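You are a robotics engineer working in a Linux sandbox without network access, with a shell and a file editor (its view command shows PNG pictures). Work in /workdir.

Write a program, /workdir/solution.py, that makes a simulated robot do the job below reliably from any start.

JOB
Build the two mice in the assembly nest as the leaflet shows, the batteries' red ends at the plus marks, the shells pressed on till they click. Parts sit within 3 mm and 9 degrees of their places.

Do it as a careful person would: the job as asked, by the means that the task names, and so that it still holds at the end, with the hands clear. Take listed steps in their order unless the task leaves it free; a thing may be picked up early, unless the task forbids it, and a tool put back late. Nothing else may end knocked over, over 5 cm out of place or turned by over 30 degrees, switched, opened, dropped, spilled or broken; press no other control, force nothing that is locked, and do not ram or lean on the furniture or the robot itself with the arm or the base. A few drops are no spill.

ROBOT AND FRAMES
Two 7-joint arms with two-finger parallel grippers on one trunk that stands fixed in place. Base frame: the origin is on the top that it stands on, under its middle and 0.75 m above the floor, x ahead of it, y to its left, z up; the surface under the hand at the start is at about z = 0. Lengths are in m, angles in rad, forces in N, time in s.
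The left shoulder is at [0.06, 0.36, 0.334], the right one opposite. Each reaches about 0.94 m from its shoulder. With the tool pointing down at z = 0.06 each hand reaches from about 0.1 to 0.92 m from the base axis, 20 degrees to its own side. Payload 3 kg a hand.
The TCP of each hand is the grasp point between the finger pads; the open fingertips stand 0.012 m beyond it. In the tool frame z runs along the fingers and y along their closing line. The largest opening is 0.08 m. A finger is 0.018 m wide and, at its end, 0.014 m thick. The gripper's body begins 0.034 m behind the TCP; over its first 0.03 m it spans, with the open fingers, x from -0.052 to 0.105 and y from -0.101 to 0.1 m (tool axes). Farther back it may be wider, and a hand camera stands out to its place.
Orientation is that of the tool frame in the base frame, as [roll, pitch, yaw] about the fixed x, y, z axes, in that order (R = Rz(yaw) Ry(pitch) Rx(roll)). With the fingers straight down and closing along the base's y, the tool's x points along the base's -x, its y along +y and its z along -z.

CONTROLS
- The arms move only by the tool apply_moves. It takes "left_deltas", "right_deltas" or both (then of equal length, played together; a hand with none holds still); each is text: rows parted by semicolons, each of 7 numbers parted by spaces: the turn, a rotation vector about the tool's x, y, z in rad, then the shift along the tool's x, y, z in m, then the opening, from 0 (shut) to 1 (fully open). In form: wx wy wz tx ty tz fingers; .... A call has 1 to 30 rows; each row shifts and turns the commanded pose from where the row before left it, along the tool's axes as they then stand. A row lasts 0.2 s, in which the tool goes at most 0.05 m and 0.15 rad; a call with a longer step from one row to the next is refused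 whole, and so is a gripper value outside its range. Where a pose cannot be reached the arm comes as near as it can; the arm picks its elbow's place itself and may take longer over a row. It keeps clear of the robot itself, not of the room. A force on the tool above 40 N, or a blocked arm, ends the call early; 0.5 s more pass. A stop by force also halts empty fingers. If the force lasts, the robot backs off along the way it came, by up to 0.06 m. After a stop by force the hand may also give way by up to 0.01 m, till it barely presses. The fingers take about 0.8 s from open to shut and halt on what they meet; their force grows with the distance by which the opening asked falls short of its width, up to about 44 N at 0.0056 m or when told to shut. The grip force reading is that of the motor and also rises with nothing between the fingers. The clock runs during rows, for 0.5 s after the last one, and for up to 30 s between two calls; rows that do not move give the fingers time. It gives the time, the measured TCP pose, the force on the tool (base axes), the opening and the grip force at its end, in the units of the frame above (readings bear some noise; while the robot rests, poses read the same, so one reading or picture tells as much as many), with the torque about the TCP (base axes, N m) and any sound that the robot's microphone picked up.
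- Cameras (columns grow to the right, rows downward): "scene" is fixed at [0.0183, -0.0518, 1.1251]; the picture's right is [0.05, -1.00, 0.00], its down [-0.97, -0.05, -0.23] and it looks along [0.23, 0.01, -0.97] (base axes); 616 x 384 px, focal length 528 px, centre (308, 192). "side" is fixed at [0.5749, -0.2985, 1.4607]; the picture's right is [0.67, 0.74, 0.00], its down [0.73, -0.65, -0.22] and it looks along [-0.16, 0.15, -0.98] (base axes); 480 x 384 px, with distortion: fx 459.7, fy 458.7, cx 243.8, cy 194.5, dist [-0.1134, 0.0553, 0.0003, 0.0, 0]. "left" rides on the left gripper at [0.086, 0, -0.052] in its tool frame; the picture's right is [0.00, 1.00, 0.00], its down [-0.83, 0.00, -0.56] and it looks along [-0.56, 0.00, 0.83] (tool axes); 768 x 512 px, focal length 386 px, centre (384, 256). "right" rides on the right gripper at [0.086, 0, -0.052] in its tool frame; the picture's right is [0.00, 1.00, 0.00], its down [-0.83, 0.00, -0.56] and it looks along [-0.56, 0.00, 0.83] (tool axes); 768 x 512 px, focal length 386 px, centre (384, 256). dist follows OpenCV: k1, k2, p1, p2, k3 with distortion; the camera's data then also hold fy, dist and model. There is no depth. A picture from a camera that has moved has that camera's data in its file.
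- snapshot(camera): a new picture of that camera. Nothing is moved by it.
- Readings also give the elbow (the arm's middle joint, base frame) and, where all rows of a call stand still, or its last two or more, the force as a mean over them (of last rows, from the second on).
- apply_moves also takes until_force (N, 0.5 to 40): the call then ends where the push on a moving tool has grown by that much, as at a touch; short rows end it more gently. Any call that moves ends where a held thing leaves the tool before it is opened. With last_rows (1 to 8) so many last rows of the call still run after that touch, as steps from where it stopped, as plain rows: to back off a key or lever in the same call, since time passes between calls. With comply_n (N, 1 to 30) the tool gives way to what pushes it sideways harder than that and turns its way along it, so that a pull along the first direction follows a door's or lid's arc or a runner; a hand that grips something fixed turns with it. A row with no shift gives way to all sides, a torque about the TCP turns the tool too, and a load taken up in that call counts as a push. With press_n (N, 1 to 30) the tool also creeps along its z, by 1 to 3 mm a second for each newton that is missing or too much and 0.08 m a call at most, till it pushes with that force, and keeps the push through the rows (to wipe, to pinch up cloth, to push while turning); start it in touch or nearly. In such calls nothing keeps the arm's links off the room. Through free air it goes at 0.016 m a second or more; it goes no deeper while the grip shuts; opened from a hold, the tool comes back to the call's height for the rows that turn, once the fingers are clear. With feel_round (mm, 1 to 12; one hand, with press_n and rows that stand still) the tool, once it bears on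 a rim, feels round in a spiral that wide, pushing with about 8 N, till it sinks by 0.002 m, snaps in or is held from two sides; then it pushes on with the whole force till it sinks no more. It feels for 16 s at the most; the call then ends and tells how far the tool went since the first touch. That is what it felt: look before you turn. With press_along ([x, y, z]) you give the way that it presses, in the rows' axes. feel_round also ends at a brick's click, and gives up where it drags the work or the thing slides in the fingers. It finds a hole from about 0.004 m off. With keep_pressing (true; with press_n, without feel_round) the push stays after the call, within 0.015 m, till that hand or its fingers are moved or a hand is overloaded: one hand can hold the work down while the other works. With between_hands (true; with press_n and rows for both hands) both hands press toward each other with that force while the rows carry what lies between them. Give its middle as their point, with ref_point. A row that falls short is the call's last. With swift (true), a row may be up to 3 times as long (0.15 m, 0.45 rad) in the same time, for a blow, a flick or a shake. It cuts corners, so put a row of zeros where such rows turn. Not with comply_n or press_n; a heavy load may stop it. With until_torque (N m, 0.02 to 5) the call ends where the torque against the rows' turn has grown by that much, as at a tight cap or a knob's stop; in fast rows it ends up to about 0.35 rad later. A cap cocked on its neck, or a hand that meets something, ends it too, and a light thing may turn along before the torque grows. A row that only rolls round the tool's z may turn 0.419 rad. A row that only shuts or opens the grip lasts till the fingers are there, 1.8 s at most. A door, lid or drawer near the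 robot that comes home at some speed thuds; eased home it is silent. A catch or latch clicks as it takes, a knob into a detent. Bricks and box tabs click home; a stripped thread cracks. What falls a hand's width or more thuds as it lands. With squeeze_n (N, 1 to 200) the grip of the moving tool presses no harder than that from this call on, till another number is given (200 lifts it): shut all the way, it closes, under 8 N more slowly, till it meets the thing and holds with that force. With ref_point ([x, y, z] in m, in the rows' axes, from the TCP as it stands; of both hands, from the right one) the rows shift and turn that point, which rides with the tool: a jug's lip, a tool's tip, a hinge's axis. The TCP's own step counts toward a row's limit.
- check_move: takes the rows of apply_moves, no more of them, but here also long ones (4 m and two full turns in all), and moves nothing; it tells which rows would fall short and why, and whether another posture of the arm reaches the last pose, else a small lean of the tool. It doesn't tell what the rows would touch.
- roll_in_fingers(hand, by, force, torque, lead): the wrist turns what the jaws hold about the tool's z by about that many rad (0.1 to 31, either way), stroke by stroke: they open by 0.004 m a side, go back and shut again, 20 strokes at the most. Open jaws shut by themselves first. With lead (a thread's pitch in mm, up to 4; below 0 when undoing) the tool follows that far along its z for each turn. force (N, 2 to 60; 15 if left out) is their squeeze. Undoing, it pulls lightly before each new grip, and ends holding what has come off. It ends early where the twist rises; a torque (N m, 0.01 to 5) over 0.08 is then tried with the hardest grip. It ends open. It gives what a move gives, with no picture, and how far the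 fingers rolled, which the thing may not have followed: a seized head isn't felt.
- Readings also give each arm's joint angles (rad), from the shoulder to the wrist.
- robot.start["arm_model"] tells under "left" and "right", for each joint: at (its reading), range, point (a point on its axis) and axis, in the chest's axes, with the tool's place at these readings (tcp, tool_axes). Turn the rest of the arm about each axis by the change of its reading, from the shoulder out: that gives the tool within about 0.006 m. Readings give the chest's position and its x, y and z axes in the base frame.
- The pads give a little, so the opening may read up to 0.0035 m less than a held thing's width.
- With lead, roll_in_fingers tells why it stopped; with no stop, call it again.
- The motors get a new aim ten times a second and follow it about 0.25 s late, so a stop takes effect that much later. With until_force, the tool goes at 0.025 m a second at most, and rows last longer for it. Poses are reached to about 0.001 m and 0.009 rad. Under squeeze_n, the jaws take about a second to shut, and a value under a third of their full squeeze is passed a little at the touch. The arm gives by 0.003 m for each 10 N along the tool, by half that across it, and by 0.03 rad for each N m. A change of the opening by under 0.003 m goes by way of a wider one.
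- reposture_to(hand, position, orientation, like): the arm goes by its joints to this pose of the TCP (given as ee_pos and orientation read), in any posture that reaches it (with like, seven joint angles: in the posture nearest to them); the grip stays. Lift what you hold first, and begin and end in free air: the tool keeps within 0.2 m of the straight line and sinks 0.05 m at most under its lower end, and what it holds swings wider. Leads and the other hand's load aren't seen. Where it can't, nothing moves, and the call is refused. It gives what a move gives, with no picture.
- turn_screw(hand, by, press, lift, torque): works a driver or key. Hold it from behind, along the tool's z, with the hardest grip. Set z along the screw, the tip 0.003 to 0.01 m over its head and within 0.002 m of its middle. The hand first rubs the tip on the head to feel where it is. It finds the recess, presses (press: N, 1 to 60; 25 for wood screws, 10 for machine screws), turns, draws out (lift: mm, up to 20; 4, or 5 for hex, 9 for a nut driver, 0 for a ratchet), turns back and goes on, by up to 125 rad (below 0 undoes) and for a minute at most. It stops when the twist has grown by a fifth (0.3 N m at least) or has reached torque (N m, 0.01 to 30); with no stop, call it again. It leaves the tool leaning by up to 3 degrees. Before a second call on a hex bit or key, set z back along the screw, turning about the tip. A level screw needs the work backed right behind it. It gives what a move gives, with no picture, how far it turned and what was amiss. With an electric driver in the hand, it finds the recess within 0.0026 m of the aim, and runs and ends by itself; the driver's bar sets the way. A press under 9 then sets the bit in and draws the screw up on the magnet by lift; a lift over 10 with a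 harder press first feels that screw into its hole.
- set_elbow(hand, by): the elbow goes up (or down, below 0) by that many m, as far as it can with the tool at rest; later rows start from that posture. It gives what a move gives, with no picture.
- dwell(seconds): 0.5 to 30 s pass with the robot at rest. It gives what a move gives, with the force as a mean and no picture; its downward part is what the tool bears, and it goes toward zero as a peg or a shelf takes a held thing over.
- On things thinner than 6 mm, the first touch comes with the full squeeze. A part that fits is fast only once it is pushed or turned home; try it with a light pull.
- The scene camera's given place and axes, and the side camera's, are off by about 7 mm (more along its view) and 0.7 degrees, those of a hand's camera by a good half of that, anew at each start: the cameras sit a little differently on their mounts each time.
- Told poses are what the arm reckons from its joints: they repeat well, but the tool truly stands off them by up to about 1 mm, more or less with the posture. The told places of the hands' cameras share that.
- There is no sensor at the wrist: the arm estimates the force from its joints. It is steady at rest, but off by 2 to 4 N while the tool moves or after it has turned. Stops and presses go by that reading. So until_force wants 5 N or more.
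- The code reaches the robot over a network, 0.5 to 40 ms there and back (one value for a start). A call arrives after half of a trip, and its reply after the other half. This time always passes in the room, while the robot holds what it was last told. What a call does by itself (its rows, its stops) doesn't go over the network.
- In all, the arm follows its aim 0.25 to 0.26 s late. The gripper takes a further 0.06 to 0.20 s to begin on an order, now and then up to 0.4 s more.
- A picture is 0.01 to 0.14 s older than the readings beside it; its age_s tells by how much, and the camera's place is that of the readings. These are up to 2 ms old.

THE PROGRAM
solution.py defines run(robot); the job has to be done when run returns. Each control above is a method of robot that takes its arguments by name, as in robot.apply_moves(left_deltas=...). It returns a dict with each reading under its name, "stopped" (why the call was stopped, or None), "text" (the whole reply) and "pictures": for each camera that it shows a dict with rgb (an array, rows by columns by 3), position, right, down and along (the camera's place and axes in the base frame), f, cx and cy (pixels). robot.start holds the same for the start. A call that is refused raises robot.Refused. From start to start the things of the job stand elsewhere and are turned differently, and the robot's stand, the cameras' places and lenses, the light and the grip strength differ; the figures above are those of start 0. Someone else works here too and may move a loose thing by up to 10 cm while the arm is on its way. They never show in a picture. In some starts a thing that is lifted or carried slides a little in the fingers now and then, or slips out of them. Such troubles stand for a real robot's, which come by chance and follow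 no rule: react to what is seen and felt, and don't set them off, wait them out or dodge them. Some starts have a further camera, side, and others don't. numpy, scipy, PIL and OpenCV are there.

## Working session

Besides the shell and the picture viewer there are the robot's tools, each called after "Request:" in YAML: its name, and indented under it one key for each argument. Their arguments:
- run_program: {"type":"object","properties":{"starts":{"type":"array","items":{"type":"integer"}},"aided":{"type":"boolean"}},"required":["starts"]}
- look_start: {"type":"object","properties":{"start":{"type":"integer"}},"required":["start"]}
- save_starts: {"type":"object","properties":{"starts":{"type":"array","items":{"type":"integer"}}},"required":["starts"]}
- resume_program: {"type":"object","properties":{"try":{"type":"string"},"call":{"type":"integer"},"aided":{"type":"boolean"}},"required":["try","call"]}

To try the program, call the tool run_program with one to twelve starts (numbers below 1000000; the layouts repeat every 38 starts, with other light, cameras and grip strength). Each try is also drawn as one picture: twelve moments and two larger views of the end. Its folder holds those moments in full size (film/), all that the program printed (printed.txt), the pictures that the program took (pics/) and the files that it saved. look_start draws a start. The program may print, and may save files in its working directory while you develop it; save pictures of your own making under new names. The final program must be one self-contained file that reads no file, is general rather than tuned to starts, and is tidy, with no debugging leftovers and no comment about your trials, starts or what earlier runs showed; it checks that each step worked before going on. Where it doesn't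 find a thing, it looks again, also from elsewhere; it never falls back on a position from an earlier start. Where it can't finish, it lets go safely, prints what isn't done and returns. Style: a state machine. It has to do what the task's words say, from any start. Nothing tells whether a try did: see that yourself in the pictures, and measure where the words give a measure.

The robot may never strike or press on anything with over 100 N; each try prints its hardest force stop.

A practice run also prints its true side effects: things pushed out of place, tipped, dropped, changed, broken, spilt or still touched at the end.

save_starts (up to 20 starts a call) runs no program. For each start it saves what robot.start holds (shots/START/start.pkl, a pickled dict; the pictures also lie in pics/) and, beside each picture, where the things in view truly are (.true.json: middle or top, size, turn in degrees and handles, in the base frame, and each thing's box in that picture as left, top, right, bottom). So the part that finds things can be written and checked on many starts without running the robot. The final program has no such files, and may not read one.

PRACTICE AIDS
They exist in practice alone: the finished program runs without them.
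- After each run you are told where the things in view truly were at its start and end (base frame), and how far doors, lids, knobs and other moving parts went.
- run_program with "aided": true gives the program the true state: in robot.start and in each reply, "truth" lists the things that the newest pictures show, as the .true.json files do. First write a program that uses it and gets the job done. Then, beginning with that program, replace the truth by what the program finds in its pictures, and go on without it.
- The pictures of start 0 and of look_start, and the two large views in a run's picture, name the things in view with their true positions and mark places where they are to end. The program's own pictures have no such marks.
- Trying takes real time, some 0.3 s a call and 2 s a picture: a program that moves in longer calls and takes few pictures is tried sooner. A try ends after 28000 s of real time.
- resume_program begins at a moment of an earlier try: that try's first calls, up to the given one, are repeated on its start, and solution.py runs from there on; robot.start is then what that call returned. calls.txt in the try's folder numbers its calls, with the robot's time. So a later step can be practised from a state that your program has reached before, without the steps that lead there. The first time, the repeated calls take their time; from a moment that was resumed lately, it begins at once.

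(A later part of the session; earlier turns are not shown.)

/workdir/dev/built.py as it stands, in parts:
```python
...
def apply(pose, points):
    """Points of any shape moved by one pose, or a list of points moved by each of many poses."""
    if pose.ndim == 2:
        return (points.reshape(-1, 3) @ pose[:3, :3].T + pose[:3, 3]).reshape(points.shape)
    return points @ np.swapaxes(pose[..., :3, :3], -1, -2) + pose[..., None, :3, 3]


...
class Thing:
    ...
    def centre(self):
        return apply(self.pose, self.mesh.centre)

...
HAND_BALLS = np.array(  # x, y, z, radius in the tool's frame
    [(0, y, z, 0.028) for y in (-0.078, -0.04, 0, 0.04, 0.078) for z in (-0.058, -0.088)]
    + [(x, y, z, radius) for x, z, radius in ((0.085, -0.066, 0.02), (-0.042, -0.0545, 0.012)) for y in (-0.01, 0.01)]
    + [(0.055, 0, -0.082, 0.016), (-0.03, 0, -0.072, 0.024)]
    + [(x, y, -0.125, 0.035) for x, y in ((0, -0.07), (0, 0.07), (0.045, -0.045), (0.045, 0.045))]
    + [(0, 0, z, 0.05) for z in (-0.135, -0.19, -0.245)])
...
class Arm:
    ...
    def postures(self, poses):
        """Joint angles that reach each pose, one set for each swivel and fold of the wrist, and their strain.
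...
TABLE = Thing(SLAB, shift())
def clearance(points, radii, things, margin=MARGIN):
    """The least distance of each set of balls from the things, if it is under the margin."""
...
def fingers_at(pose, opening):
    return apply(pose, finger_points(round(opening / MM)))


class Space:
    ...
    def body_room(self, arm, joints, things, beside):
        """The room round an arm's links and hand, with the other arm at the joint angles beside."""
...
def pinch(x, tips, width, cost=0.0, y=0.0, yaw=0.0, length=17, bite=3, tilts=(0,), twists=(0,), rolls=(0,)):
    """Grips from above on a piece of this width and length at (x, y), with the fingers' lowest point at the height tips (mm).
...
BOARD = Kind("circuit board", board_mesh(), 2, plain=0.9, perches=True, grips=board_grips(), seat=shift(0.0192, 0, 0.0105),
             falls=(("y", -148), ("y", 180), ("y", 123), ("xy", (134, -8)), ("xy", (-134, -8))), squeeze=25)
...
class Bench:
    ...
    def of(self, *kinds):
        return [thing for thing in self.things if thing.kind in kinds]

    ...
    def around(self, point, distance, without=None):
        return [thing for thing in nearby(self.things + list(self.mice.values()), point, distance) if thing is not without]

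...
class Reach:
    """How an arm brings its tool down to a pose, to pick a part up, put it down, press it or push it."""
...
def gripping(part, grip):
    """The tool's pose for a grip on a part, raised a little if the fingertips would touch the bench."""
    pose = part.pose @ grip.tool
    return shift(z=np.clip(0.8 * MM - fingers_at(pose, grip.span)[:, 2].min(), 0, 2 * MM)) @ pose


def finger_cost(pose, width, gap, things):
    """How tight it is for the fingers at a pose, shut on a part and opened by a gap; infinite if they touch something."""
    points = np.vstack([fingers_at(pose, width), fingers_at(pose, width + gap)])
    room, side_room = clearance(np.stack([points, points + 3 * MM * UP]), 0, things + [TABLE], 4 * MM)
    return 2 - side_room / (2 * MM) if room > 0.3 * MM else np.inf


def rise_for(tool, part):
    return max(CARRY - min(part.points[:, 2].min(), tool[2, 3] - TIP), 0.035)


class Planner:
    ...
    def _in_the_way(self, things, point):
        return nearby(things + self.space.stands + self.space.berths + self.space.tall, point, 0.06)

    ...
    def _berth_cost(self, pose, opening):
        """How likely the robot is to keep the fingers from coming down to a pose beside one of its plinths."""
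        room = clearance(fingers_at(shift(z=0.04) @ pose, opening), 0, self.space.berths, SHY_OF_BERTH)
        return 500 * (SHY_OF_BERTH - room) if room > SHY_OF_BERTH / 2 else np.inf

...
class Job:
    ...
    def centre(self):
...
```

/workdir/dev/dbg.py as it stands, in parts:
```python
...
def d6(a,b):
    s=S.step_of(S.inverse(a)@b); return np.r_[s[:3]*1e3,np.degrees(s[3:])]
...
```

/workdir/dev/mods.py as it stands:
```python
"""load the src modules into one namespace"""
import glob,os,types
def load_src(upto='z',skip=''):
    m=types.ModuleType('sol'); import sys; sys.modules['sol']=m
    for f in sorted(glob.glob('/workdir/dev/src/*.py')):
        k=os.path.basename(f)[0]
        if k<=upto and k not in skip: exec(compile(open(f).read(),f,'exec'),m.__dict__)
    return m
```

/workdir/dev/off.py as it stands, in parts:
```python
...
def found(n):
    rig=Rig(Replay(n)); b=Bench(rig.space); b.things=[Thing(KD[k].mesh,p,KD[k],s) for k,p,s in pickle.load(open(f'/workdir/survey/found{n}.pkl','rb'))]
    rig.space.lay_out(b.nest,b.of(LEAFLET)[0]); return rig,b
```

```bash
cd /workdir; sed -n 1630,1965p solution.py
```

```text
SHOVE = 0.065               # how far a part is pushed out of a tight place


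@dataclass(eq=False)
class Reach:
    """How an arm brings its tool down to a pose, to pick a part up, put it down, press it or push it."""
    arm: Arm
    pose: np.ndarray
    rise: float                 # how far above the pose the arm arrives and leaves
    cost: float
    gap: float                  # how much wider than what they hold the fingers open
    joints: np.ndarray = None   # the posture up there
    grip: Grip = None
    host: Thing = None          # what the part is put on, if not on the bench
    place: np.ndarray = None    # the part's pose on the host, or on the bench
    colour: str = None          # the mouse that it is seated in
    drop: float = 0.0           # how far above that place the fingers must let go
    push: np.ndarray = None     # the level motion that follows, if the part is pushed or drawn out
    later: float = 0.0          # the cost of the further detours that the part will need from that place

    @property
    def raised(self):
        return shift(z=self.rise) @ self.pose

    @property
    def stations(self):
        return [self.raised, self.pose] + ([] if self.push is None else [self.push @ self.pose])

    @property
    def target(self):
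        return self.host.pose @ self.place if self.host else self.place


def gripping(part, grip):
    """The tool's pose for a grip on a part, raised a little if the fingertips would touch the bench."""
    pose = part.pose @ grip.tool
    return shift(z=np.clip(0.8 * MM - fingers_at(pose, grip.span)[:, 2].min(), 0, 2 * MM)) @ pose


def finger_cost(pose, width, gap, things):
    """How tight it is for the fingers at a pose, shut on a part and opened by a gap; infinite if they touch something."""
    points = np.vstack([fingers_at(pose, width), fingers_at(pose, width + gap)])
    room, side_room = clearance(np.stack([points, points + 3 * MM * UP]), 0, things + [TABLE], 4 * MM)
    return 2 - side_room / (2 * MM) if room > 0.3 * MM else np.inf


def rise_for(tool, part):
    return max(CARRY - min(part.points[:, 2].min(), tool[2, 3] - TIP), 0.035)


class Planner:
    def __init__(self, space, bench):
        self.space, self.bench = space, bench
        self.spoilt = Counter()     # what has gone wrong with this step so far, as extra cost
        self.missed = []            # the reaches of this step that an arm didn't get to

    def _posed(self, reaches, things, start=None):
        """The reaches that an arm can make, each with its best posture, cheapest first; a load comes from the posture start."""
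        found = []
        for arm in self.space.arms:
            own, other = [reach for reach in reaches if reach.arm is arm], self.space.other(arm)
            if not own:
                continue
            joints, strain = arm.postures(np.array([reach.stations for reach in own]))
            smooth = np.abs(np.diff(joints, axis=1)).max((1, 3)) < 0.6
            writhing = 0 if start is None else np.abs(joints[:, 0] - start) @ WRITHING
            missed = sum(np.abs(joints[:, 0] - reach.joints).max(-1) < 0.4 for reach in self.missed if reach.arm is arm)
            cost = np.where(smooth, strain.max(1) + writhing + 2 * missed, np.inf)
            which, kind = np.nonzero(np.isfinite(cost))
            room = self.space.body_room(arm, joints[which, :, kind], things + [TABLE], other.rest).min(-1)
            cost[which, kind] += np.where(room > 0.003, 40 * (MARGIN - room) + 500 * np.maximum(0.0055 - room, 0), np.inf)
            apart = np.linalg.norm(arm.wrist(joints[which, 0, kind]) - other.shoulder, axis=-1)
            cost[which, kind] += 400 * np.maximum(SHY_OF_SHOULDER - apart, 0)
            found += [replace(reach, joints=joints[k, 0, cost[k].argmin()], cost=reach.cost + cost[k].min())
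                      for k, reach in enumerate(own) if np.isfinite(cost[k].min())]
        return sorted(found, key=lambda reach: reach.cost)

    def _in_the_way(self, things, point):
        return nearby(things + self.space.stands + self.space.berths + self.space.tall, point, 0.06)

    # ------------------------------------------------------------ picking up

    def _way_out(self, part):
        """The least shift that draws a fallen part from under the rim of a mouse, or None if it can be lifted as it lies."""
        roofs = [mouse for mouse in self.bench.mice.values() if mouse.pose[2, 3] > part.centre[2] and lies_over(part, mouse)]
        for distance, angle in itertools.product(range(2, 24, 2) if roofs else (), range(0, 360, 30)):
            way = turn("z", angle)[:3, 0] * MM
            drawn = replace(part, pose=shift(*way * distance) @ part.pose)
            if not lies_over(drawn, roofs[0]) and clearance(drawn.points + 2 * MM * UP, 0, [self.bench.nest]) > 0:
                return shift(*way * (distance + 3))
        return None

    def _berth_cost(self, pose, opening):
        """How likely the robot is to keep the fingers from coming down to a pose beside one of its plinths."""
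        room = clearance(fingers_at(shift(z=0.04) @ pose, opening), 0, self.space.berths, SHY_OF_BERTH)
        return 500 * (SHY_OF_BERTH - room) if room > SHY_OF_BERTH / 2 else np.inf

    def picks(self, part, others, costs, grips=None):
        """Ways to pick a part up, by its own grips or the given ones, with a cost between two bounds."""
        reaches, close, push = [], self._in_the_way(others, part.centre), self._way_out(part)
        for grip in grips or part.kind.grips:
            if costs[0] <= grip.cost < costs[1] and lean(part.pose @ grip.tool) > LEVEL and len(reaches) < 600:
                pose = gripping(part, grip)
                cost, gap = min((finger_cost(pose, grip.span, gap, close) + self._berth_cost(pose, grip.span + gap) + extra, gap)
                                for gap, extra in ((0.012, 0), (0.006, 0.6)))
                reaches += [Reach(arm, pose, rise_for(pose, part), cost + grip.cost + self.spoilt[arm, grip], gap,
                                  grip=grip, push=push) for arm in self.space.arms if np.isfinite(cost)]
        return self._posed(reaches, others + [part])

    def fetch(self, part, colours, without=None):
        """The best way to pick a part up for seating in one of these mice, or for setting it aside; or None."""
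        others = [thing for thing in self.bench.around(part.centre, 0.3, part) if thing is not without]
        options = []
        for costs in itertools.pairwise((0, 0.5, 1.5, 2.5, np.inf)):
            for pick in self.picks(part, others, costs)[:12]:
                if not options or pick.cost + FUSSY * pick.grip.cost < min(total for total, _, _ in options):
                    seating = self.seating(pick, part, pick.grip.held, colours)
                    options += [(pick.cost + seating.cost + FUSSY * pick.grip.cost, pick, seating)] if seating else []
                options.append((pick.cost + self.detour(part), pick, None))
            options.sort(key=lambda option: option[0])
            while options and options[0][0] < costs[1] + self.detour(part) + 1:
                total, pick, put = options.pop(0)
                put = put or self.standing(pick, part, pick.grip.held)
                if put and put.later:
                    bisect.insort(options, (total + put.later, pick, replace(put, later=0)), key=lambda option: option[0])
                elif put and self._passable(pick, part, put):
                    return replace(pick, cost=total)
        return None

    def snatch(self, part):
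        """A way to get hold of a fallen part that none of its own grips suits, so as to set it down better; or None."""
        if part.kind not in self.bench.upset:
            return None
        options = []
        for pick in self.picks(part, self.bench.around(part.centre, 0.3, part), (0, np.inf), makeshift_grips(part))[:60:4]:
            put = self.standing(pick, part, pick.grip.held)
            options += [(pick.cost + put.later, pick, put)] if put else []
            if put and not put.later and self._passable(pick, part, put):
                return pick
        options.sort(key=lambda option: option[0])
        return next((pick for _, pick, put in options if self._passable(pick, part, put)), None)

    def _passable(self, pick, part, put):
        """Whether there are ways for the arm to get to a part and to carry it on."""
        arm, beside = copy.copy(pick.arm), self.space.other(pick.arm).rest
        arm.joints, arm.load, arm.grip, arm.width = pick.joints, part, pick.grip.held, pick.grip.width
        if self.space.route(arm, put.joints, beside) is None:
            return False
        arm.load = None
        return self.space.route(arm, arm.rest, beside) is not None

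    def detour(self, part):
        return DETOUR * (3 if part.kind is WHEEL else 1) + self.spoilt[part.kind]

    # ------------------------------------------------------------ putting down

    def _placings(self, pick, part, held, goals):
        """Ways to put down a part held at this pose in the fingers; each goal is a host, a pose on it and a mouse's colour."""
        arm, width, kind, reaches = pick.arm, pick.grip.width, part.kind, []
        held = upright(kind, held, -UP)
        for host, place, colour in goals:
            goal = replace(part, pose=place if host is None else host.pose @ place)
            pose = goal.pose @ inverse(held)
            if lean(pose) < LEVEL:
                continue
            fall = 0 if host else max(MM - fingers_at(pose, width)[:, 2].min(), 0)
            drop, gap = (kind.drop, 0.004) if colour and kind.drop else (fall, 0.008)
            pose = shift(z=drop) @ pose
            cost = finger_cost(pose, width, gap, self.bench.around(goal.centre, 0.06, part))
            if np.isfinite(cost) and fall < 0.008:
                reaches.append(Reach(arm, pose, rise_for(pose, goal), cost, gap,
                                     host=host, place=place, colour=colour, drop=drop))
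        return self._posed(reaches, self.bench.around(self.bench.nest.centre, 1, part), pick.joints)

    def seating(self, pick, part, held, colours):
        """The best way to seat a held part in one of these mice, or None."""
        goals = [(self.bench.mice.get(colour, self.bench.nest), part.kind.seat @ twin, colour)
                 for colour in colours for twin in part.kind.twins]
        return next(iter(self._placings(pick, part, held, goals)), None)

    def _free_spots(self, arm, part):
        """Spots on the bench with room for a part, within easy reach of this arm and of one that reaches the nest."""
        nest = self.bench.nest.centre
        spots = np.array([(x, nest[1] + y, 0.004) for x in np.arange(0.14, 0.6, 0.02) for y in np.arange(-0.48, 0.49, 0.02)])
        things = self.bench.around(nest, 1, part) + self.space.stands + self.space.berths + self.space.tall
        room = clearance(spots[:, None], part.mesh.radius, things, 0.05)

        def stretch(arm, points):
            return np.maximum(np.abs(np.linalg.norm((points - arm.shoulder)[..., :2], axis=-1) - 0.51) - 0.17, 0)

        cost = 60 * (0.05 - room) + np.linalg.norm(spots - nest, axis=1) + 20 * stretch(arm, spots)
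        cost += 20 * np.min([stretch(other, spots) + stretch(other, nest) for other in self.space.arms], axis=0)
        cost[room < 0.005] = np.inf
        for _ in range(6):
            best = spots[cost.argmin()]
            if np.isfinite(cost.min()):
                yield best[:2]
            cost[np.linalg.norm(spots - best, axis=1) < 0.07] = np.inf

    def standing(self, pick, part, held):
        """The best way to set a held part down where it can be picked up well, or None."""
        kind, fallback = part.kind, None
        if kind is WHEEL:
            wheels = [wheel for wheel in self.bench.of(WHEEL) if wheel is not part]
            goals = [(holder, CRADLE @ twin, None) for holder in self.bench.of(HOLDER) for twin in EITHER_WAY
                     if not any(overlap(holder, wheel) for wheel in wheels)]
            for reach in self._placings(pick, part, held, goals):
                return reach
        spots = list(self._free_spots(pick.arm, part))
        x, y, z = (DOWN @ held)[2, :3]
        hanging = "xy", (np.arctan2(y, z) / DEG, -np.arctan2(x, np.hypot(y, z)) / DEG)
        ways = *zip(kind.rests, kind.rests), *kind.topples, *zip(kind.falls, kind.falls), (hanging, kind.rest_at(DOWN @ held))
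        for slant, rest in ways:
            lying, later = resting(part.mesh, slant), DETOUR * (2 + kind.falls.index(rest) if rest in kind.falls else 0)
            later += 4 * DETOUR * (slant is hanging)
            for spot in spots:
                goals = [(None, shift(*spot) @ turn("z", yaw) @ lying @ twin, None)
                         for yaw in range(0, 360, 45) for twin in kind.twins[:1 if slant is FLAT else 2]]
                for reach in self._placings(pick, part, held, goals)[:3]:
                    after = replace(part, pose=reach.place @ inverse(lying) @ resting(part.mesh, rest))
                    anew = self.picks(after, self.bench.around(after.centre, 0.2, part), (0, SURE))
                    if any(self._serves_nest(other.arm) for other in anew):
                        return replace(reach, later=later)
                    fallback = fallback or replace(reach, later=later + DETOUR)
            if fallback:
                return fallback
        return None

    def _serves_nest(self, arm):
        poses = [self.bench.nest.pose @ shift(x, y, 0.04) @ DOWN for x in (-0.035, 0.027) for y in COLOURS.values()]
        return np.isfinite(arm.postures(np.array(poses))[1].min(1)).all()

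    def destination(self, pick, colours):
        """Where the part goes next that was picked up in this way."""
        part, held = pick.arm.load, pick.arm.grip
        seating = self.seating(pick, part, held, colours)
        if seating and seating.cost + FUSSY * pick.grip.cost < self.detour(part):
            return seating
        return self.standing(pick, part, held) or seating

    def pressing(self, shell, colour):
        """The best way to set two fingertips on the dome of a shell that lies on its seat, or None."""
        return self._over_seat(shell, colour, shift(0.022 * np.sign(shell.mesh.centre[0]), 0, shell.mesh.high[2]), 0.012)

    def centring(self, battery, colour):
        """The best way to stand the fingertips beyond both ends of a battery, just above its contacts, or None."""
        return self._over_seat(battery, colour, shift(z=0.0046), 0.064)

    def _over_seat(self, part, colour, tips, opening):
        mouse = self.bench.mice[colour]
        poses = [mouse.pose @ part.kind.seat @ tips @ shift(z=TIP) @ twin @ DOWN for twin in EITHER_WAY]
        reaches = [Reach(arm, pose, rise_for(pose, part), 0, opening, host=mouse, place=part.kind.seat, colour=colour)
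                   for arm in self.space.arms for pose in poses]
        return next(iter(self._posed(reaches, self.bench.around(part.centre, 1))), None)

    # ------------------------------------------------------------ parts that can't be gripped as they lie

    def burden(self, part):
        """A part that lies on this one, or None."""
        return next((other for other in self.bench.parts if other.kind is not WHEEL and other.centre[2] > part.centre[2] + MM
                     and other.mesh.radius < part.mesh.radius and lies_over(other, part)), None)

    def neighbours(self, part):
        """The parts round this one that could be moved away, nearest first."""
        others = [other for other in nearby(self.bench.parts, part.centre, 0.1) if other is not part and other.kind is not WHEEL]
        others.sort(key=lambda other: np.linalg.norm(other.centre - part.centre))
        return [other for other in others if self.fetch(other, ())]

    def _pushes(self, part, others, angle):
        """Ways to push a part toward a heading with the sides of the fingertips, best of all spread apart behind its middle."""
        frame = shift(*part.centre[:2], max(part.points[:, 2].min(), 0)) @ turn("z", angle)
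        outline, way = apply(inverse(frame), part.points), frame[:3, 0]
        close, breadth, push = self._in_the_way(others, part.centre), np.ptp(outline[:, 1]), shift(*way * SHOVE)
        poses = np.concatenate([shift(outline[:, 0].min() - 0.012, side * breadth) @ fingertip_poses()
                                for side in both_ways(0.2, 0.36)])
        spread = (np.abs(poses[:, 1, 1]) > 0.9) & (np.abs(poses[:, 2, 1]) < 0.1) & (np.abs(poses[:, 1, 3]) < 0.1 * breadth)
        costs = 1 - spread + 4 * np.abs(poses[:, 1, 3]) / breadth + (1 + poses[:, 2, 2])
        poses = frame @ poses
        balls, room = apply(poses, HAND_BALLS[:, :3]), np.full(len(poses), 0.01)
        for share, thing in itertools.product((0, 1, 0.5), close + self.space.fixed):
            free = room > 0
            room[free] = np.minimum(room[free], clearance(balls[free] + share * push[:3, 3], HAND_BALLS[:, 3], [thing], 0.01))
        steps, reaches = np.arange(0.03, -0.04, -0.002)[:, None, None] * way, []
        order = [k for k in np.argsort(costs - 400 * room) if room[k] > 0]
        for k in [k for k in order if spread[k]][:30] + [k for k in order if not spread[k]][:50]:
            gap = 0.45 * breadth * spread[k]
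            points = fingers_at(poses[k], gap)[::3]
            touching = clearance(np.vstack([points, points + 0.006 * UP]) + steps, 0, [part], 0.004) < 0.002
            pose = shift(*steps[min(np.flatnonzero(touching).max(initial=0) + 1, len(steps) - 1), 0]) @ poses[k]
            cost = max(finger_cost(shift(*way * SHOVE * share) @ pose, gap, 0, close) for share in (0, 0.33, 0.67, 1))
            if np.isfinite(cost) and clearance(apply(pose, HAND_BALLS[:, :3]), HAND_BALLS[:, 3], [part]) > 0.008:
                reaches += [Reach(arm, pose, rise_for(pose, part), cost + costs[k] + self.spoilt[arm, angle], gap, push=push)
                            for arm in self.space.arms]
        return self._posed(reaches, others)

    def shove(self, part, colours):
        """The best way to push a part out of a tight place, and whether it should then be fit to grip."""
        others = self.bench.around(part.centre, 0.3, part)
        walls, points = self.space.fixed + self.space.tall, part.points + 2 * MM * UP
        start = clearance(points, 0, others + walls, 0.003)
        headings = []
        for angle in range(0, 360, 20):
            way = turn("z", angle)[:3, 0] * SHOVE
            if clearance(points + np.array([0.33, 0.67, 1.2])[:, None, None] * way, 0, others + walls).min() >= start:
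                headings.append((clearance((part.centre + way)[None], 0, walls + self.space.berths, 0.2)
                                 + clearance((part.centre + way)[None], 0, others, 0.06), angle))
        fallback = None
        for _, angle in sorted(headings, reverse=True):
            for reach in self._pushes(part, others, angle)[:1]:
                if self.fetch(replace(part, pose=reach.push @ part.pose), colours, part):
                    return reach, True
                fallback = fallback or reach
        return fallback, False

    def remedy(self, part, colours):
        """For a part that can't be gripped: a neighbour to set aside, a way to push it, or None."""
        others = self.neighbours(part)
        for other in others:
            if self.fetch(part, colours, other):
                return other
        shove, promising = self.shove(part, colours)
        return shove if promising or not others else others[0]


# ---------------------------------------------------------------- the job

SURVEY_VIEWS = {"left": ((0.36, 0.55, 0), (0.38, 0.3, 0), (0.33, 0.08, 0)),     # the camera's x, y and sideways tilt
                "right": ((0.33, -0.13, 0), (0.38, -0.34, 0), (0.38, -0.39, -28))}
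NUDGES = np.array([(0, 0, 0), (0, 0, 0), (1.2, 0, 0), (-1.2, 0, 0)]) * MM     # where to aim, try by try, along the tool's axes
SWEEPS = ((0.32, (0.18, 0.47), 4), (0.22, (0.12, 0.3, 0.5), 6))     # searches of the bench: distance, x of the rows, columns
SLIPS = [shift(x * MM, 0, z * MM) @ about(0.6 * TIP * UP, turn("y", swing))     # how a part may have slid between the pads
         for xs, zs, swings in (((0, -5, 5), (0, 5, 9), (0,)), ((0, -5, 5), (5,), (-12, 12)), ((0,), (7,), (-24, 24)))
         for x, z, swing in itertools.product(xs, zs, swings)]
PATIENCE = 16       # setbacks in a row before giving up
```

```bash
cd /workdir; sed -n 2115,2262p solution.py; sed -n 243,253p solution.py
```

```text
        return State.CHOOSE

    # ------------------------------------------------------------ deciding

    def choose(self):
        if not self.steps:
            return State.FINISH
        if set(self.bench.missing()) - self.given_up:
            return State.SEARCH
        step = self.steps[0]
        in_nest = [part for part in self.bench.parts if part.kind not in step.values() and lies_over(part, self.bench.nest)
                   and (part.kind is not WHEEL or WHEEL in self.bench.upset)]
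        choices = [(part, []) for part in in_nest] or [(part, [colour for colour in step if step[colour] is part.kind])
                                                       for part in self.bench.of(*step.values())]
        if not choices:
            return State.FINISH
        picks = [self.planner.fetch(*choice) for choice in choices]
        costs = [(pick.cost + 0.5 * (pick.arm is not self.arm) if pick else 100) - 200 * lies_over(part, self.bench.nest)
                 for pick, (part, _) in zip(picks, choices)]
        best = int(np.argmin(costs))
        self.part, self.colours = choices[best]
        self.arm = picks[best].arm if picks[best] else self.arm
        return State.EXAMINE

    def examine(self):
        expected, kind, point = self.part, self.part.kind, self.part.centre
        view = self.look_at(point, 0.19)
        for mouse in nearby(self.bench.mice.values(), point, 0):
            self.refit(mouse, view, (2, 2, 0.7, 0.3, 0.3, 1.5), (8, 4, 2))
        found = [thing for thing in self.refresh(view, point, 0.14, [expected]) if thing.kind is kind]
        self.part = min(found, key=lambda thing: np.linalg.norm(thing.centre - point), default=None)
        if not self.part:
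            self.bench.ghosts.append(expected)
            raise Setback(f"the {kind.name} isn't where it was")
        if np.linalg.norm(self.part.centre - point) > 0.04:
            raise Setback(f"the {kind.name} seems to lie elsewhere")
        if self.part.score < kind.plain - 0.1 * self.sweeps:
            self.dismiss(self.part)
            raise Setback(f"what seemed to be a {kind.name} doesn't look like one from close by")
        return self.judge(self.colours, from_afar=True) or State.PLAN

    def plan(self):
        obstacle = self.planner.burden(self.part)
        self.pick = None if obstacle else self.planner.fetch(self.part, self.colours) or self.planner.snatch(self.part)
        remedy = obstacle
        if not (obstacle or self.pick):
            remedy = self.planner.remedy(self.part, self.colours)
        elif self.pick and self.planner.spoilt[self.pick.arm, self.pick.grip] >= 4:     # that grip has failed twice
            shove, promising = self.planner.shove(self.part, self.colours)
            remedy = shove if promising else None
        if self.pick and not remedy:
            return State.GRASP
        if not remedy:
            raise Setback(f"there is no way to grip the {self.part.kind.name}")
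        self.setbacks += 0.5
        if isinstance(remedy, Reach):
            self.pick = remedy
            return State.SHOVE
        self.part, self.colours = remedy, []
        return State.EXAMINE

    def shove(self):
        reach, arm, rig = self.pick, self.pick.arm, self.rig
        self.planner.spoilt[arm, round(np.arctan2(*reach.push[1::-1, 3]) / DEG) % 360] += 2
        self.stand_over(reach, 0.03)
        self.come_down(reach.pose)
        start = arm.aim
        rig.slide(arm, reach.push @ start, pace=0.004, until_force=10)
        way = (arm.pose - start)[:3, 3] * (1, 1, 0)
        self.part.pose = shift(*0.8 * way) @ self.part.pose
        self.bench.upset.add(self.part.kind)
        rig.slide(arm, shift(*-0.004 * unit(way)) @ arm.aim, pace=0.002, rest=0, until_force=8)
        self.lift()
        return State.EXAMINE

    def travel(self, reach):
        self.planner.missed.append(reach)
        self.rig.swing(reach.arm, reach.joints, reach.raised)
        self.planner.missed.pop()

    def stand_over(self, reach, height):
        """Bring the empty fingers to this height above a pose."""
        self.second_views = []
        self.lift()
        self.use(reach.arm)
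        self.rig.jaws(reach.arm, reach.gap)
        self.travel(reach)
        self.rig.move(reach.arm, shift(z=height) @ reach.pose, until_force=10)

    def come_down(self, pose):
        """Lower the empty fingers by feel to a pose beside the part."""
        self.rig.slide(self.arm, pose, pace=0.004, until_force=7)
        if self.arm.pose[2, 3] > pose[2, 3] + 0.002:
            raise Setback(f"the fingers met something beside the {self.part.kind.name}")

    # ------------------------------------------------------------ picking up

    def grasp(self):
        part, pick, arm, rig = self.part, self.pick, self.pick.arm, self.rig
        self.use(arm)
        self.planner.spoilt[arm, pick.grip] += 2
        self.planner.spoilt[arm] += 0.5
        hover, opening = shift(z=min(0.045, pick.rise)) @ pick.pose, min(pick.grip.span + pick.gap, OPEN)
        rig.jaws(arm, OPEN if self.space.admits(fingers_at(hover, OPEN)) else opening)
        self.travel(pick)
        rig.move(arm, hover, until_force=10)
        before, aslant = part.pose, lean(part.pose) > 3 * DEG
        view = rig.look(arm)
        self.refit(part, view, (2, 2, 1.5, 3, 3, 3) if aslant else (2, 2, 0.35, 0.4, 0.4, 3), (12, 4, 2))
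        part.pose = upright(part.kind, part.pose, UP)
        others = self.bench.around(part.centre, 0.02, part)
        score = part.score + (0 if part.kind.clicks else max(tell_tale(part.kind, view, part.pose, others), -0.25))
        wanted = part.kind.shows * (0.7 if part.kind in self.bench.upset else 1) - 0.08 * len(self.second_views)
        if score < wanted or gap(before, part.pose)[0] > 0.006:
            part.pose = before
            if self.second_views and part.kind in self.bench.upset:
                self.dismiss(part)
            else:
                self.second_views = [view]
            self.planner.spoilt[arm, pick.grip] -= 1.5
            raise Setback(f"the {part.kind.name} doesn't show where it lay")
        self.second_views = []
        pose = gripping(part, pick.grip)
        arm.opening = opening
        rig.move(arm, shift(z=0.028) @ pose, rest=4, until_force=10)
        rig.slide(arm, pose, pace=0.004, until_force=7)
        if arm.pose[2, 3] > pose[2, 3] + 0.002:
            raise Setback(f"the fingers stopped {(arm.pose[2, 3] - pose[2, 3]) / MM:.0f} mm above the {part.kind.name}")
        if pick.grip.span > pick.grip.width + MM:      # pads that stand askew first turn the part gently
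            rig.jaws(arm, 0, 4)
        rig.jaws(arm, 0, part.kind.squeeze)
        if not pick.grip.width - 0.004 < arm.width < pick.grip.span + 0.002:
            width = arm.width
            rig.jaws(arm, opening)
            if width < 0.002 and part.kind in self.bench.upset:
                self.dismiss(part)
            raise Setback(f"the fingers shut to {width / MM:.1f} mm on the {part.kind.name}")
        square = arm.width < (pick.grip.width + pick.grip.span) / 2
        nominal = pick.grip.held if square else inverse(pick.grip.tool)
        arm.grip = pose_of(step_of(inverse(arm.pose) @ part.pose @ pick.grip.tool) * (1, 0, 1, 0, 1, 0)) @ nominal
        arm.load, self.tries, self.presses = part, 0, 0
        self.bench.things.remove(part)
        self.planner.spoilt[arm, pick.grip] -= 1.5
        self.planner.spoilt[arm] -= 0.5
        if pick.push is not None:
            rig.slide(arm, pick.push @ pose, pace=0.002, until_force=10)
        rig.move(arm, shift(z=pick.rise) @ arm.aim)
        return State.INSPECT
def board_mesh():
    solids = box(0, 0, 40.8, 35.7, 0, 1.4, ["mint", "green"]) + box(-12, 0, 10.8, 9.9, 1.4, 4.2, "black")
    for side in (-1, 1):
        solids += box(12.9, side * 14.45, 12.5, 5.6, 1.4, 7.6, "black")
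        solids += box(15.2, side * 14.45, 1.6, 2.9, 7.6, 8.8, "cream")
        solids += fork(7.95, side * 5.6, 1.4, 13, "cream") + lathe(-13.2, side * 11.5, [(1.9, -0.05), (1.9, 0.5)], "hole", 10)
        for pad in range(3):
            solids += box(-5.75 + 4 * pad, side * 12.6, 1.65, 3.3, 1.4, 2.2, "gold")
    return Mesh(solids)
```

```bash
cd /workdir/dev; cat > t_33c.py <<'E'
from off import *
import itertools,time
rig,b=found(33); P=Planner(rig.space,b)
t=min(b.of(BOARD),key=lambda t:np.linalg.norm(t.centre[:2]-(.178,.399)))
print(d6(t.pose) if callable(d6) else t.pose)
others=b.around(t.centre,.3,t); close=P._in_the_way(others,t.centre)
t0=time.time()
R=[]
for tilt,tw,ro in itertools.product(range(-45,46,5),(0,-10,10,-20,20,-30,30,-38,38),(0,-8,8)):
    for g in pinch(-12,2.0,10.8,yaw=90,length=9.9,tilts=(tilt,),twists=(tw,),rolls=(ro,))+pinch(-12,2.0,9.9,length=10.8,tilts=(tilt,),twists=(tw,),rolls=(ro,)):
        pose=gripping(t,g); balls=apply(pose,HAND_BALLS[:,:3])
        rb=min(clearance(x,HAND_BALLS[:,3],rig.space.berths) for x in(balls,balls+(0,0,.06))); rx=clearance(balls,HAND_BALLS[:,3],others+[TABLE])
        if min(rb,rx)<0: continue
        fc=finger_cost(pose,g.span,.006,close); bc=P._berth_cost(pose,g.span+.006)
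        own=clearance(fingers_at(pose,g.span+.006),0,[t])
        arm=rig.arms[0]
        r=Reach(arm,pose,rise_for(pose,t),0,.006)
        j,s=arm.postures(np.array([r.stations]))
        ok=np.isfinite(s.max(1))[0]
        room=[rig.space.body_room(arm,j[0,:,k][None],others+[t,TABLE],rig.arms[1].rest).min() for k in np.flatnonzero(ok)]
        print(round(g.width*1e3,1),tilt,tw,ro,'rb %.1f rx %.1f fc %.1f bc %.1f own %.1f'%(rb*1e3,rx*1e3,fc,bc,own*1e3),ok.sum(),np.round(np.array(room)*1e3,1))
print(time.time()-t0)
E
timeout 120 python t_33c.py
```

```text
Traceback (most recent call last):
  File "/workdir/dev/t_33c.py", line 5, in <module>
    print(d6(t.pose) if callable(d6) else t.pose)
          ~~^^^^^^^^
TypeError: d6() missing 1 required positional argument: 'b'
```

```bash
cd /workdir; ls -d runs/*038* tries/*038* */*038* 2>/dev/null | head; sed -n 810,836p solution.py
```

```text
dev/plain_038.py
runs/038_start2015
runs/038_start2015
runs/038_start2024
runs/038_start2024
runs/038_start2026
runs/038_start2026
runs/038_start2032
runs/038_start2032
runs/038_start2035

    def other(self, arm):
        return self.arms[arm.name == "left"]

    def admits(self, points):
        return clearance(points, 0, self.fixed + self.tall + self.berths) > 0.012

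    def body_room(self, arm, joints, things, beside):
        """The room round an arm's links and hand, with the other arm at the joint angles beside."""
        other = self.other(arm)
        balls, radii, links = arm.balls(joints).astype(np.float32), arm.radii.astype(np.float32), arm.ball_links
        outer, far, root = links > 1, links > 3, links <= 1
        return np.minimum.reduce([
            clearance(balls[..., outer, :], radii[outer], self.fixed + self.tall + things),
            clearance(balls[..., far, :], radii[far], self.berths),
            ball_gap(balls, radii, other.balls(beside).astype(np.float32), other.radii.astype(np.float32)) - SHY_OF_OTHER,
            ball_gap(balls[..., far, :], radii[far], balls[..., root, :], radii[root]) - SHY_OF_SELF])

    def travel_room(self, arm, joints, beside):
        """The room round an arm, its fingers and its load, which all keep above the things on the bench."""
        points = corners(fingers_mesh(round(arm.width / MM)))
        if arm.load:
            points = np.vstack([points, apply(arm.grip, corners(arm.load.mesh))])
        points, floor = apply(arm.tool(joints), points), [Thing(SLAB, shift(z=HEADROOM - 0.01))]
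        return np.minimum.reduce([self.body_room(arm, joints, floor, beside), clearance(points, 0, floor),
                                  clearance(points, 0.01, self.fixed + self.tall + self.berths)])
```

```bash
cd /workdir/dev; sed -i '/^print(d6/d' t_33c.py; timeout 120 python t_33c.py; grep -v "^ *$" ../runs/038_start2047/printed.txt | cut -c1-200 | grep -n -i "board\|shove" | head -30
```

```text
9.9 -45 38 8 rb 0.9 rx 0.7 fc 0.3 bc 0.0 own -1.5 6 [ 0.6  0.7 -4.3  0.7 -5.7  0.6]
9.9 -40 0 8 rb 0.5 rx 0.9 fc 0.0 bc 0.0 own 0.4 0 []
10.8 -25 -20 0 rb 1.3 rx 7.2 fc 0.0 bc 0.0 own -1.7 0 []
10.8 -25 -20 -8 rb 6.8 rx 2.5 fc 0.0 bc 0.0 own -1.7 0 []
10.8 -25 -30 0 rb 1.8 rx 7.2 fc 0.0 bc 0.0 own -2.6 0 []
10.8 -25 -30 -8 rb 5.4 rx 7.8 fc 0.1 bc 0.0 own -1.0 0 []
10.8 -25 -38 0 rb 2.7 rx 7.2 fc 0.0 bc 0.0 own -1.7 0 []
10.8 -25 -38 -8 rb 4.7 rx 7.8 fc 0.2 bc 0.0 own -1.0 0 []
10.8 -25 -38 8 rb 1.2 rx 7.9 fc 0.2 bc 0.0 own -1.7 0 []
10.8 -20 -20 -8 rb 1.9 rx 4.4 fc 0.0 bc 0.0 own -1.4 0 []
3.144109010696411
1:[170] Setback in EXAMINE: the circuit board seems to lie elsewhere
2:[190] Setback in PLAN: there is no way to grip the circuit board
3:[193] Setback in PLAN: there is no way to grip the circuit board
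4:[196] Setback in PLAN: there is no way to grip the circuit board
5:[199] Setback in PLAN: there is no way to grip the circuit board
6:[232] Setback in PLAN: there is no way to grip the circuit board
7:[235] Not built in: the white mouse's circuit board, the white mouse's wheel, the blue mouse's wheel, the white mous | real 1031s wait 499s
```

```bash
cd /workdir/runs; ls 038_start2047 038_start2047/pics | head -80; sed -n 160,235p 038_start2047/calls.txt | cut -c1-260
```

```text
038_start2047:
calls.txt
film
film.png
fits.pkl
pics
printed.txt
rec.pkl
solution.py
trace.txt

038_start2047/pics:
000_left.json
000_left.png
000_right.json
000_right.png
000_scene.json
000_scene.png
000_side.json
000_side.png
006_left.json
006_left.png
009_left.json
009_left.png
013_left.json
013_left.png
019_right.json
019_right.png
021_right.json
021_right.png
025_right.json
025_right.png
030_left.json
030_left.png
037_right.json
037_right.png
041_right.json
041_right.png
047_right.json
047_right.png
051_right.json
051_right.png
062_right.json
062_right.png
066_right.json
066_right.png
072_right.json
072_right.png
078_right.json
078_right.png
087_right.json
087_right.png
094_left.json
094_left.png
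100_left.json
100_left.png
106_left.json
106_left.png
112_left.json
112_left.png
124_left.json
124_left.png
128_left.json
128_left.png
134_left.json
134_left.png
140_left.json
140_left.png
148_left.json
148_left.png
154_left.json
154_left.png
159_left.json
159_left.png
165_left.json
165_left.png
168_left.json
168_left.png
176_left.json
176_left.png
160 285.6 s apply_moves
161 289.9 s apply_moves
162 290.9 s apply_moves
163 292.6 s apply_moves
164 294.7 s reposture_to
165 296.2 s reposture_to
166 297.9 s reposture_to
167 299.6 s reposture_to
168 301.5 s reposture_to
169 303.4 s apply_moves
170 303.4 s snapshot
171 308.0 s apply_moves
172 309.9 s reposture_to
173 310.0 s snapshot
174 323.2 s apply_moves
175 325.1 s apply_moves
176 327.0 s reposture_to
177 328.5 s reposture_to
178 330.5 s reposture_to
179 332.0 s reposture_to
180 333.4 s reposture_to
181 336.0 s apply_moves
182 338.6 s apply_moves
183 340.7 s apply_moves
184 341.6 s apply_moves
185 343.4 s apply_moves
186 346.0 s reposture_to
187 348.0 s reposture_to
188 350.0 s reposture_to
189 351.9 s apply_moves
190 352.0 s snapshot
191 363.9 s apply_moves
192 365.6 s reposture_to
193 365.6 s snapshot
194 380.1 s apply_moves
195 381.5 s reposture_to
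196 381.5 s snapshot
197 395.6 s apply_moves
198 396.9 s reposture_to
199 397.0 s snapshot
200 408.6 s apply_moves
201 410.0 s reposture_to
202 410.0 s snapshot
203 420.3 s apply_moves
204 421.6 s reposture_to
205 421.6 s snapshot
206 431.9 s apply_moves
207 433.3 s reposture_to
208 433.4 s snapshot
209 442.6 s apply_moves
210 443.8 s reposture_to
211 443.9 s snapshot
212 456.0 s apply_moves
213 457.4 s reposture_to
214 457.4 s snapshot
215 467.9 s apply_moves
216 469.2 s reposture_to
217 469.2 s snapshot
218 479.7 s apply_moves
219 481.0 s reposture_to
220 481.0 s snapshot
221 492.4 s apply_moves
222 493.8 s reposture_to
223 493.8 s snapshot
224 506.1 s apply_moves
225 507.5 s reposture_to
226 507.5 s snapshot
227 520.5 s apply_moves
228 522.0 s reposture_to
229 522.1 s snapshot
230 534.5 s apply_moves
231 536.0 s reposture_to
232 536.0 s snapshot
233 547.1 s apply_moves
234 548.5 s reposture_to
235 550.1 s reposture_to
```

```bash
cd /workdir/dev; cat t_33.py; cat trace_run.py | head -60; ls ../runs | grep -E "^0(28|29|34)"
```

```text
from rv import *
import time,sys,pickle,off as S
from dataclasses import replace
np.set_printoptions(suppress=True,linewidth=200,precision=2)
rig,b=found(33); P=S.Planner(rig.space,b)
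t=min(b.of(S.BOARD),key=lambda t:np.linalg.norm(t.centre[:2]-(.178,.399)))
t.pose=S.shift(.1781,.3986)@S.turn('z',155.6)
print([(o.kind.name,(o.centre*1e3).round()) for o in b.around(t.centre,.1,t)])
others=b.around(t.centre,.3,t); close=P._in_the_way(others,t.centre)
def why(grips):
    n=[0,0,0,0,0]; R=[]
    for g in grips:
        if S.lean(t.pose@g.tool)<=S.LEVEL: continue
        n[0]+=1; pose=S.gripping(t,g)
        if not np.isfinite(S.finger_cost(pose,g.span,.006,close)+P._berth_cost(pose,g.span+.006)): continue
        n[1]+=1; balls=S.apply(pose,S.HAND_BALLS[:,:3]); up=balls+(0,0,.06)
        rb=min(S.clearance(x,S.HAND_BALLS[:,3],rig.space.berths) for x in(balls,up)); ro=S.clearance(balls,S.HAND_BALLS[:,3],others+[S.TABLE])
        R.append((min(rb,ro),rb,ro,g.cost,pose[:3,2],[np.isfinite(a.postures(pose[None])[1]).any() for a in rig.arms]))
    print(n)
    for r in sorted(R,key=lambda r:-r[0])[:8]: print('  berth %.1f others %.1f cost %.1f'%(r[1]*1e3,r[2]*1e3,r[3]),r[4],r[5])
why(t.kind.grips); T=time.time(); mg=S.makeshift_grips(t); why(mg); print(time.time()-T)
b.upset.add(t.kind); T=time.time(); s=P.snatch(t); print('snatch',s and (s.arm.name,s.pose[:3,3]*1e3,s.pose[:3,2],s.grip.width,s.grip.span,s.cost),time.time()-T)
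for a in range(0,360,20):
    r=P._pushes(t,others,a)
    if r: print(a,len(r),r[0].arm.name,'%.1f'%r[0].cost,r[0].pose[:3,3]*1e3,r[0].pose[:3,2],r[0].gap)
"""logging wrapper: trace.txt, rec.pkl (calls+replies), fits.pkl (what was fitted in which picture)"""
import re, built as S, dbg, pickle, time, os, sys, numpy as np, traceback, builtins, cv2
dbg.bind(S); d6=dbg.d6
np.set_printoptions(suppress=True,linewidth=200,precision=1)
class Rec:
    def __init__(s,robot,log): s.r=robot; s.start=robot.start; s.Refused=robot.Refused; s.calls=[]; s.log=log; s.pics=0; s.truth=None; s.wait=0
    def __getattr__(s,k):
        f=getattr(s.r,k)
        def g(**kw):
            t=time.time()
            try: r=f(**kw)
            except s.Refused as e: s.calls.append((k,kw,str(e))); s.log('   REFUSED',k,kw.get('hand'),np.round(kw.get('position',0),3)*1e3,e); raise
            s.wait+=time.time()-t; q=dict(r); q['real']=time.time()-t
            if k=='snapshot':
                s.pics+=1; s.truth=r.get('truth'); q['pictures']={c:{**p,'rgb':cv2.imencode('.png',p['rgb'])[1]} for c,p in r['pictures'].items()}
            s.calls.append((k,kw,q))
            if r.get('stopped') and 'force on the tool changed' not in r['stopped'] or r.get('heard'): s.log('   call',len(s.calls),k,r.get('stopped'),r.get('heard'))
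            return r
        return g
def run(robot,out='.',quiet=True,hook=None):
    f=open(out+'/trace.txt','w'); T0=time.time(); fits=[]; cur=['']; setbacks=[]
    def log(*a): builtins.print(*a,file=f,flush=True)
    def pr(*a):
        log('>>',*a)
        if not str(a[0]).startswith('The white mouse has') and not str(a[0]).startswith('The blue mouse has'): setbacks.append('[%d] %s'%(len(rec.calls),str(a[0])[:110]))
    S.print=pr; rec=Rec(robot,log); job=S.Job(rec); J=S.Job
    def tr(t):
        c=[u for u in rec.truth or [] if u['name']==dbg.TN.get(t.kind.name) and 'centre' in u]
        if not c: return ''
        u=min(c,key=lambda u:np.linalg.norm(u['centre']-t.centre)); return 'truth-est %s tilt %s/%.0f'%((u['centre']-t.centre)*1e3,u['tilt'],np.degrees(S.lean(t.pose)))
    def keep(tag,t,view,others=()): fits.append((rec.pics,cur[0]+' '+tag,t.kind.name,t.mesh if t in job.bench.mice.values() else None,t.pose.copy(),view.pose,job.arm.pose,job.arm.width,[(o.kind.name,o.pose.copy()) for o in others]))
    def refit(thing,view,slack,reaches,also=()):
        p=thing.pose; J.refit(job,thing,view,slack,reaches,also); log('   refit',thing.kind.name,d6(p,thing.pose),'%.2f'%thing.score,'pic',rec.pics,tr(thing)); keep('refit',thing,view,also)
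    def measure(view):
        g=job.arm.grip; r=J.measure_grip(job,view); s=S.step_of(job.arm.grip@S.inverse(g)); c=job.part.mesh.centre
        log('   grip',(S.apply(job.arm.grip,c)-S.apply(g,c))*1e3,np.degrees(s[3:]),'moved %.1f score %.2f w %.1f'%(r*1e3,job.part.score,job.arm.width*1e3),'pic',rec.pics,tr(job.part)); keep('held',job.part,view); return r
    def refresh(view,point,reach,stale=()):
        r=J.refresh(job,view,point,reach,stale); log('   found','; '.join('%s %.2f'%(t.kind.name,t.score) for t in r),'pic',rec.pics)
        for t in r: keep('found',t,view)
        return r
    job.refit,job.measure_grip,job.refresh=refit,measure,refresh
    def wrap(name):
        def g():
            cur[0]=name; log(name.upper(),'call',len(rec.calls),'t %.0f'%(time.time()-T0),job.part.kind.name if job.part and name not in('choose','search') else '')
            try: return getattr(J,name)(job)
            finally:
                if name=='plan' and job.pick and job.pick.push is not None: log('   shove',job.pick.arm.name,job.pick.push[:3,3]*1e3,job.pick.pose[:3,3]*1e3,job.pick.pose[:3,2],job.pick.gap)
                elif name=='plan' and job.pick: log('   pick',job.pick.arm.name,'grip %d cost %.1f total %.1f gap %.0f'%((job.part.kind.grips+[job.pick.grip]).index(job.pick.grip),job.pick.grip.cost,job.pick.cost,job.pick.gap*1e3),job.part.centre*1e3,job.colours,job.pick.joints,tr(job.part))
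                if name=='inspect' and job.put: log('   put',job.put.colour,'cost %.1f'%job.put.cost,job.put.pose[:3,3]*1e3,job.put.joints)
                if name=='lower': log('   lowered',d6(job.goal(),job.arm.pose),job.rig.sounds)
                if name=='survey': log('   things','; '.join('%s %.2f'%(t.kind.name,t.score) for t in job.bench.things))
        return g
    for st in S.State:
        if st.name!='DONE': setattr(job,st.name.lower(),wrap(st.name.lower()))
    m=re.search(r'start(\d+)',os.getcwd()); N=int(m[1]) if m else 0
    if 380<=N<760: import x_drop; x_drop.install(job,S,log,N)
    if 2000<=N<3000: import x_cock; x_cock.install(job,S,log,N)
    try: hook(job,log) if hook else job.run()
    except Exception: log(traceback.format_exc()); setbacks.append(traceback.format_exc()[-500:])
    finally:
028_start24
028_start30
028_start33
028_start380
028_start381
028_start386
028_start387
028_start9
029_start42
029_start43
029_start44
029_start45
029_start46
029_start49
029_start50
029_start51
029_start52
029_start53
029_start68
029_start71
034_start399
034_start407
034_start410
034_start412
034_start413
034_start416
034_start418
034_start421
```

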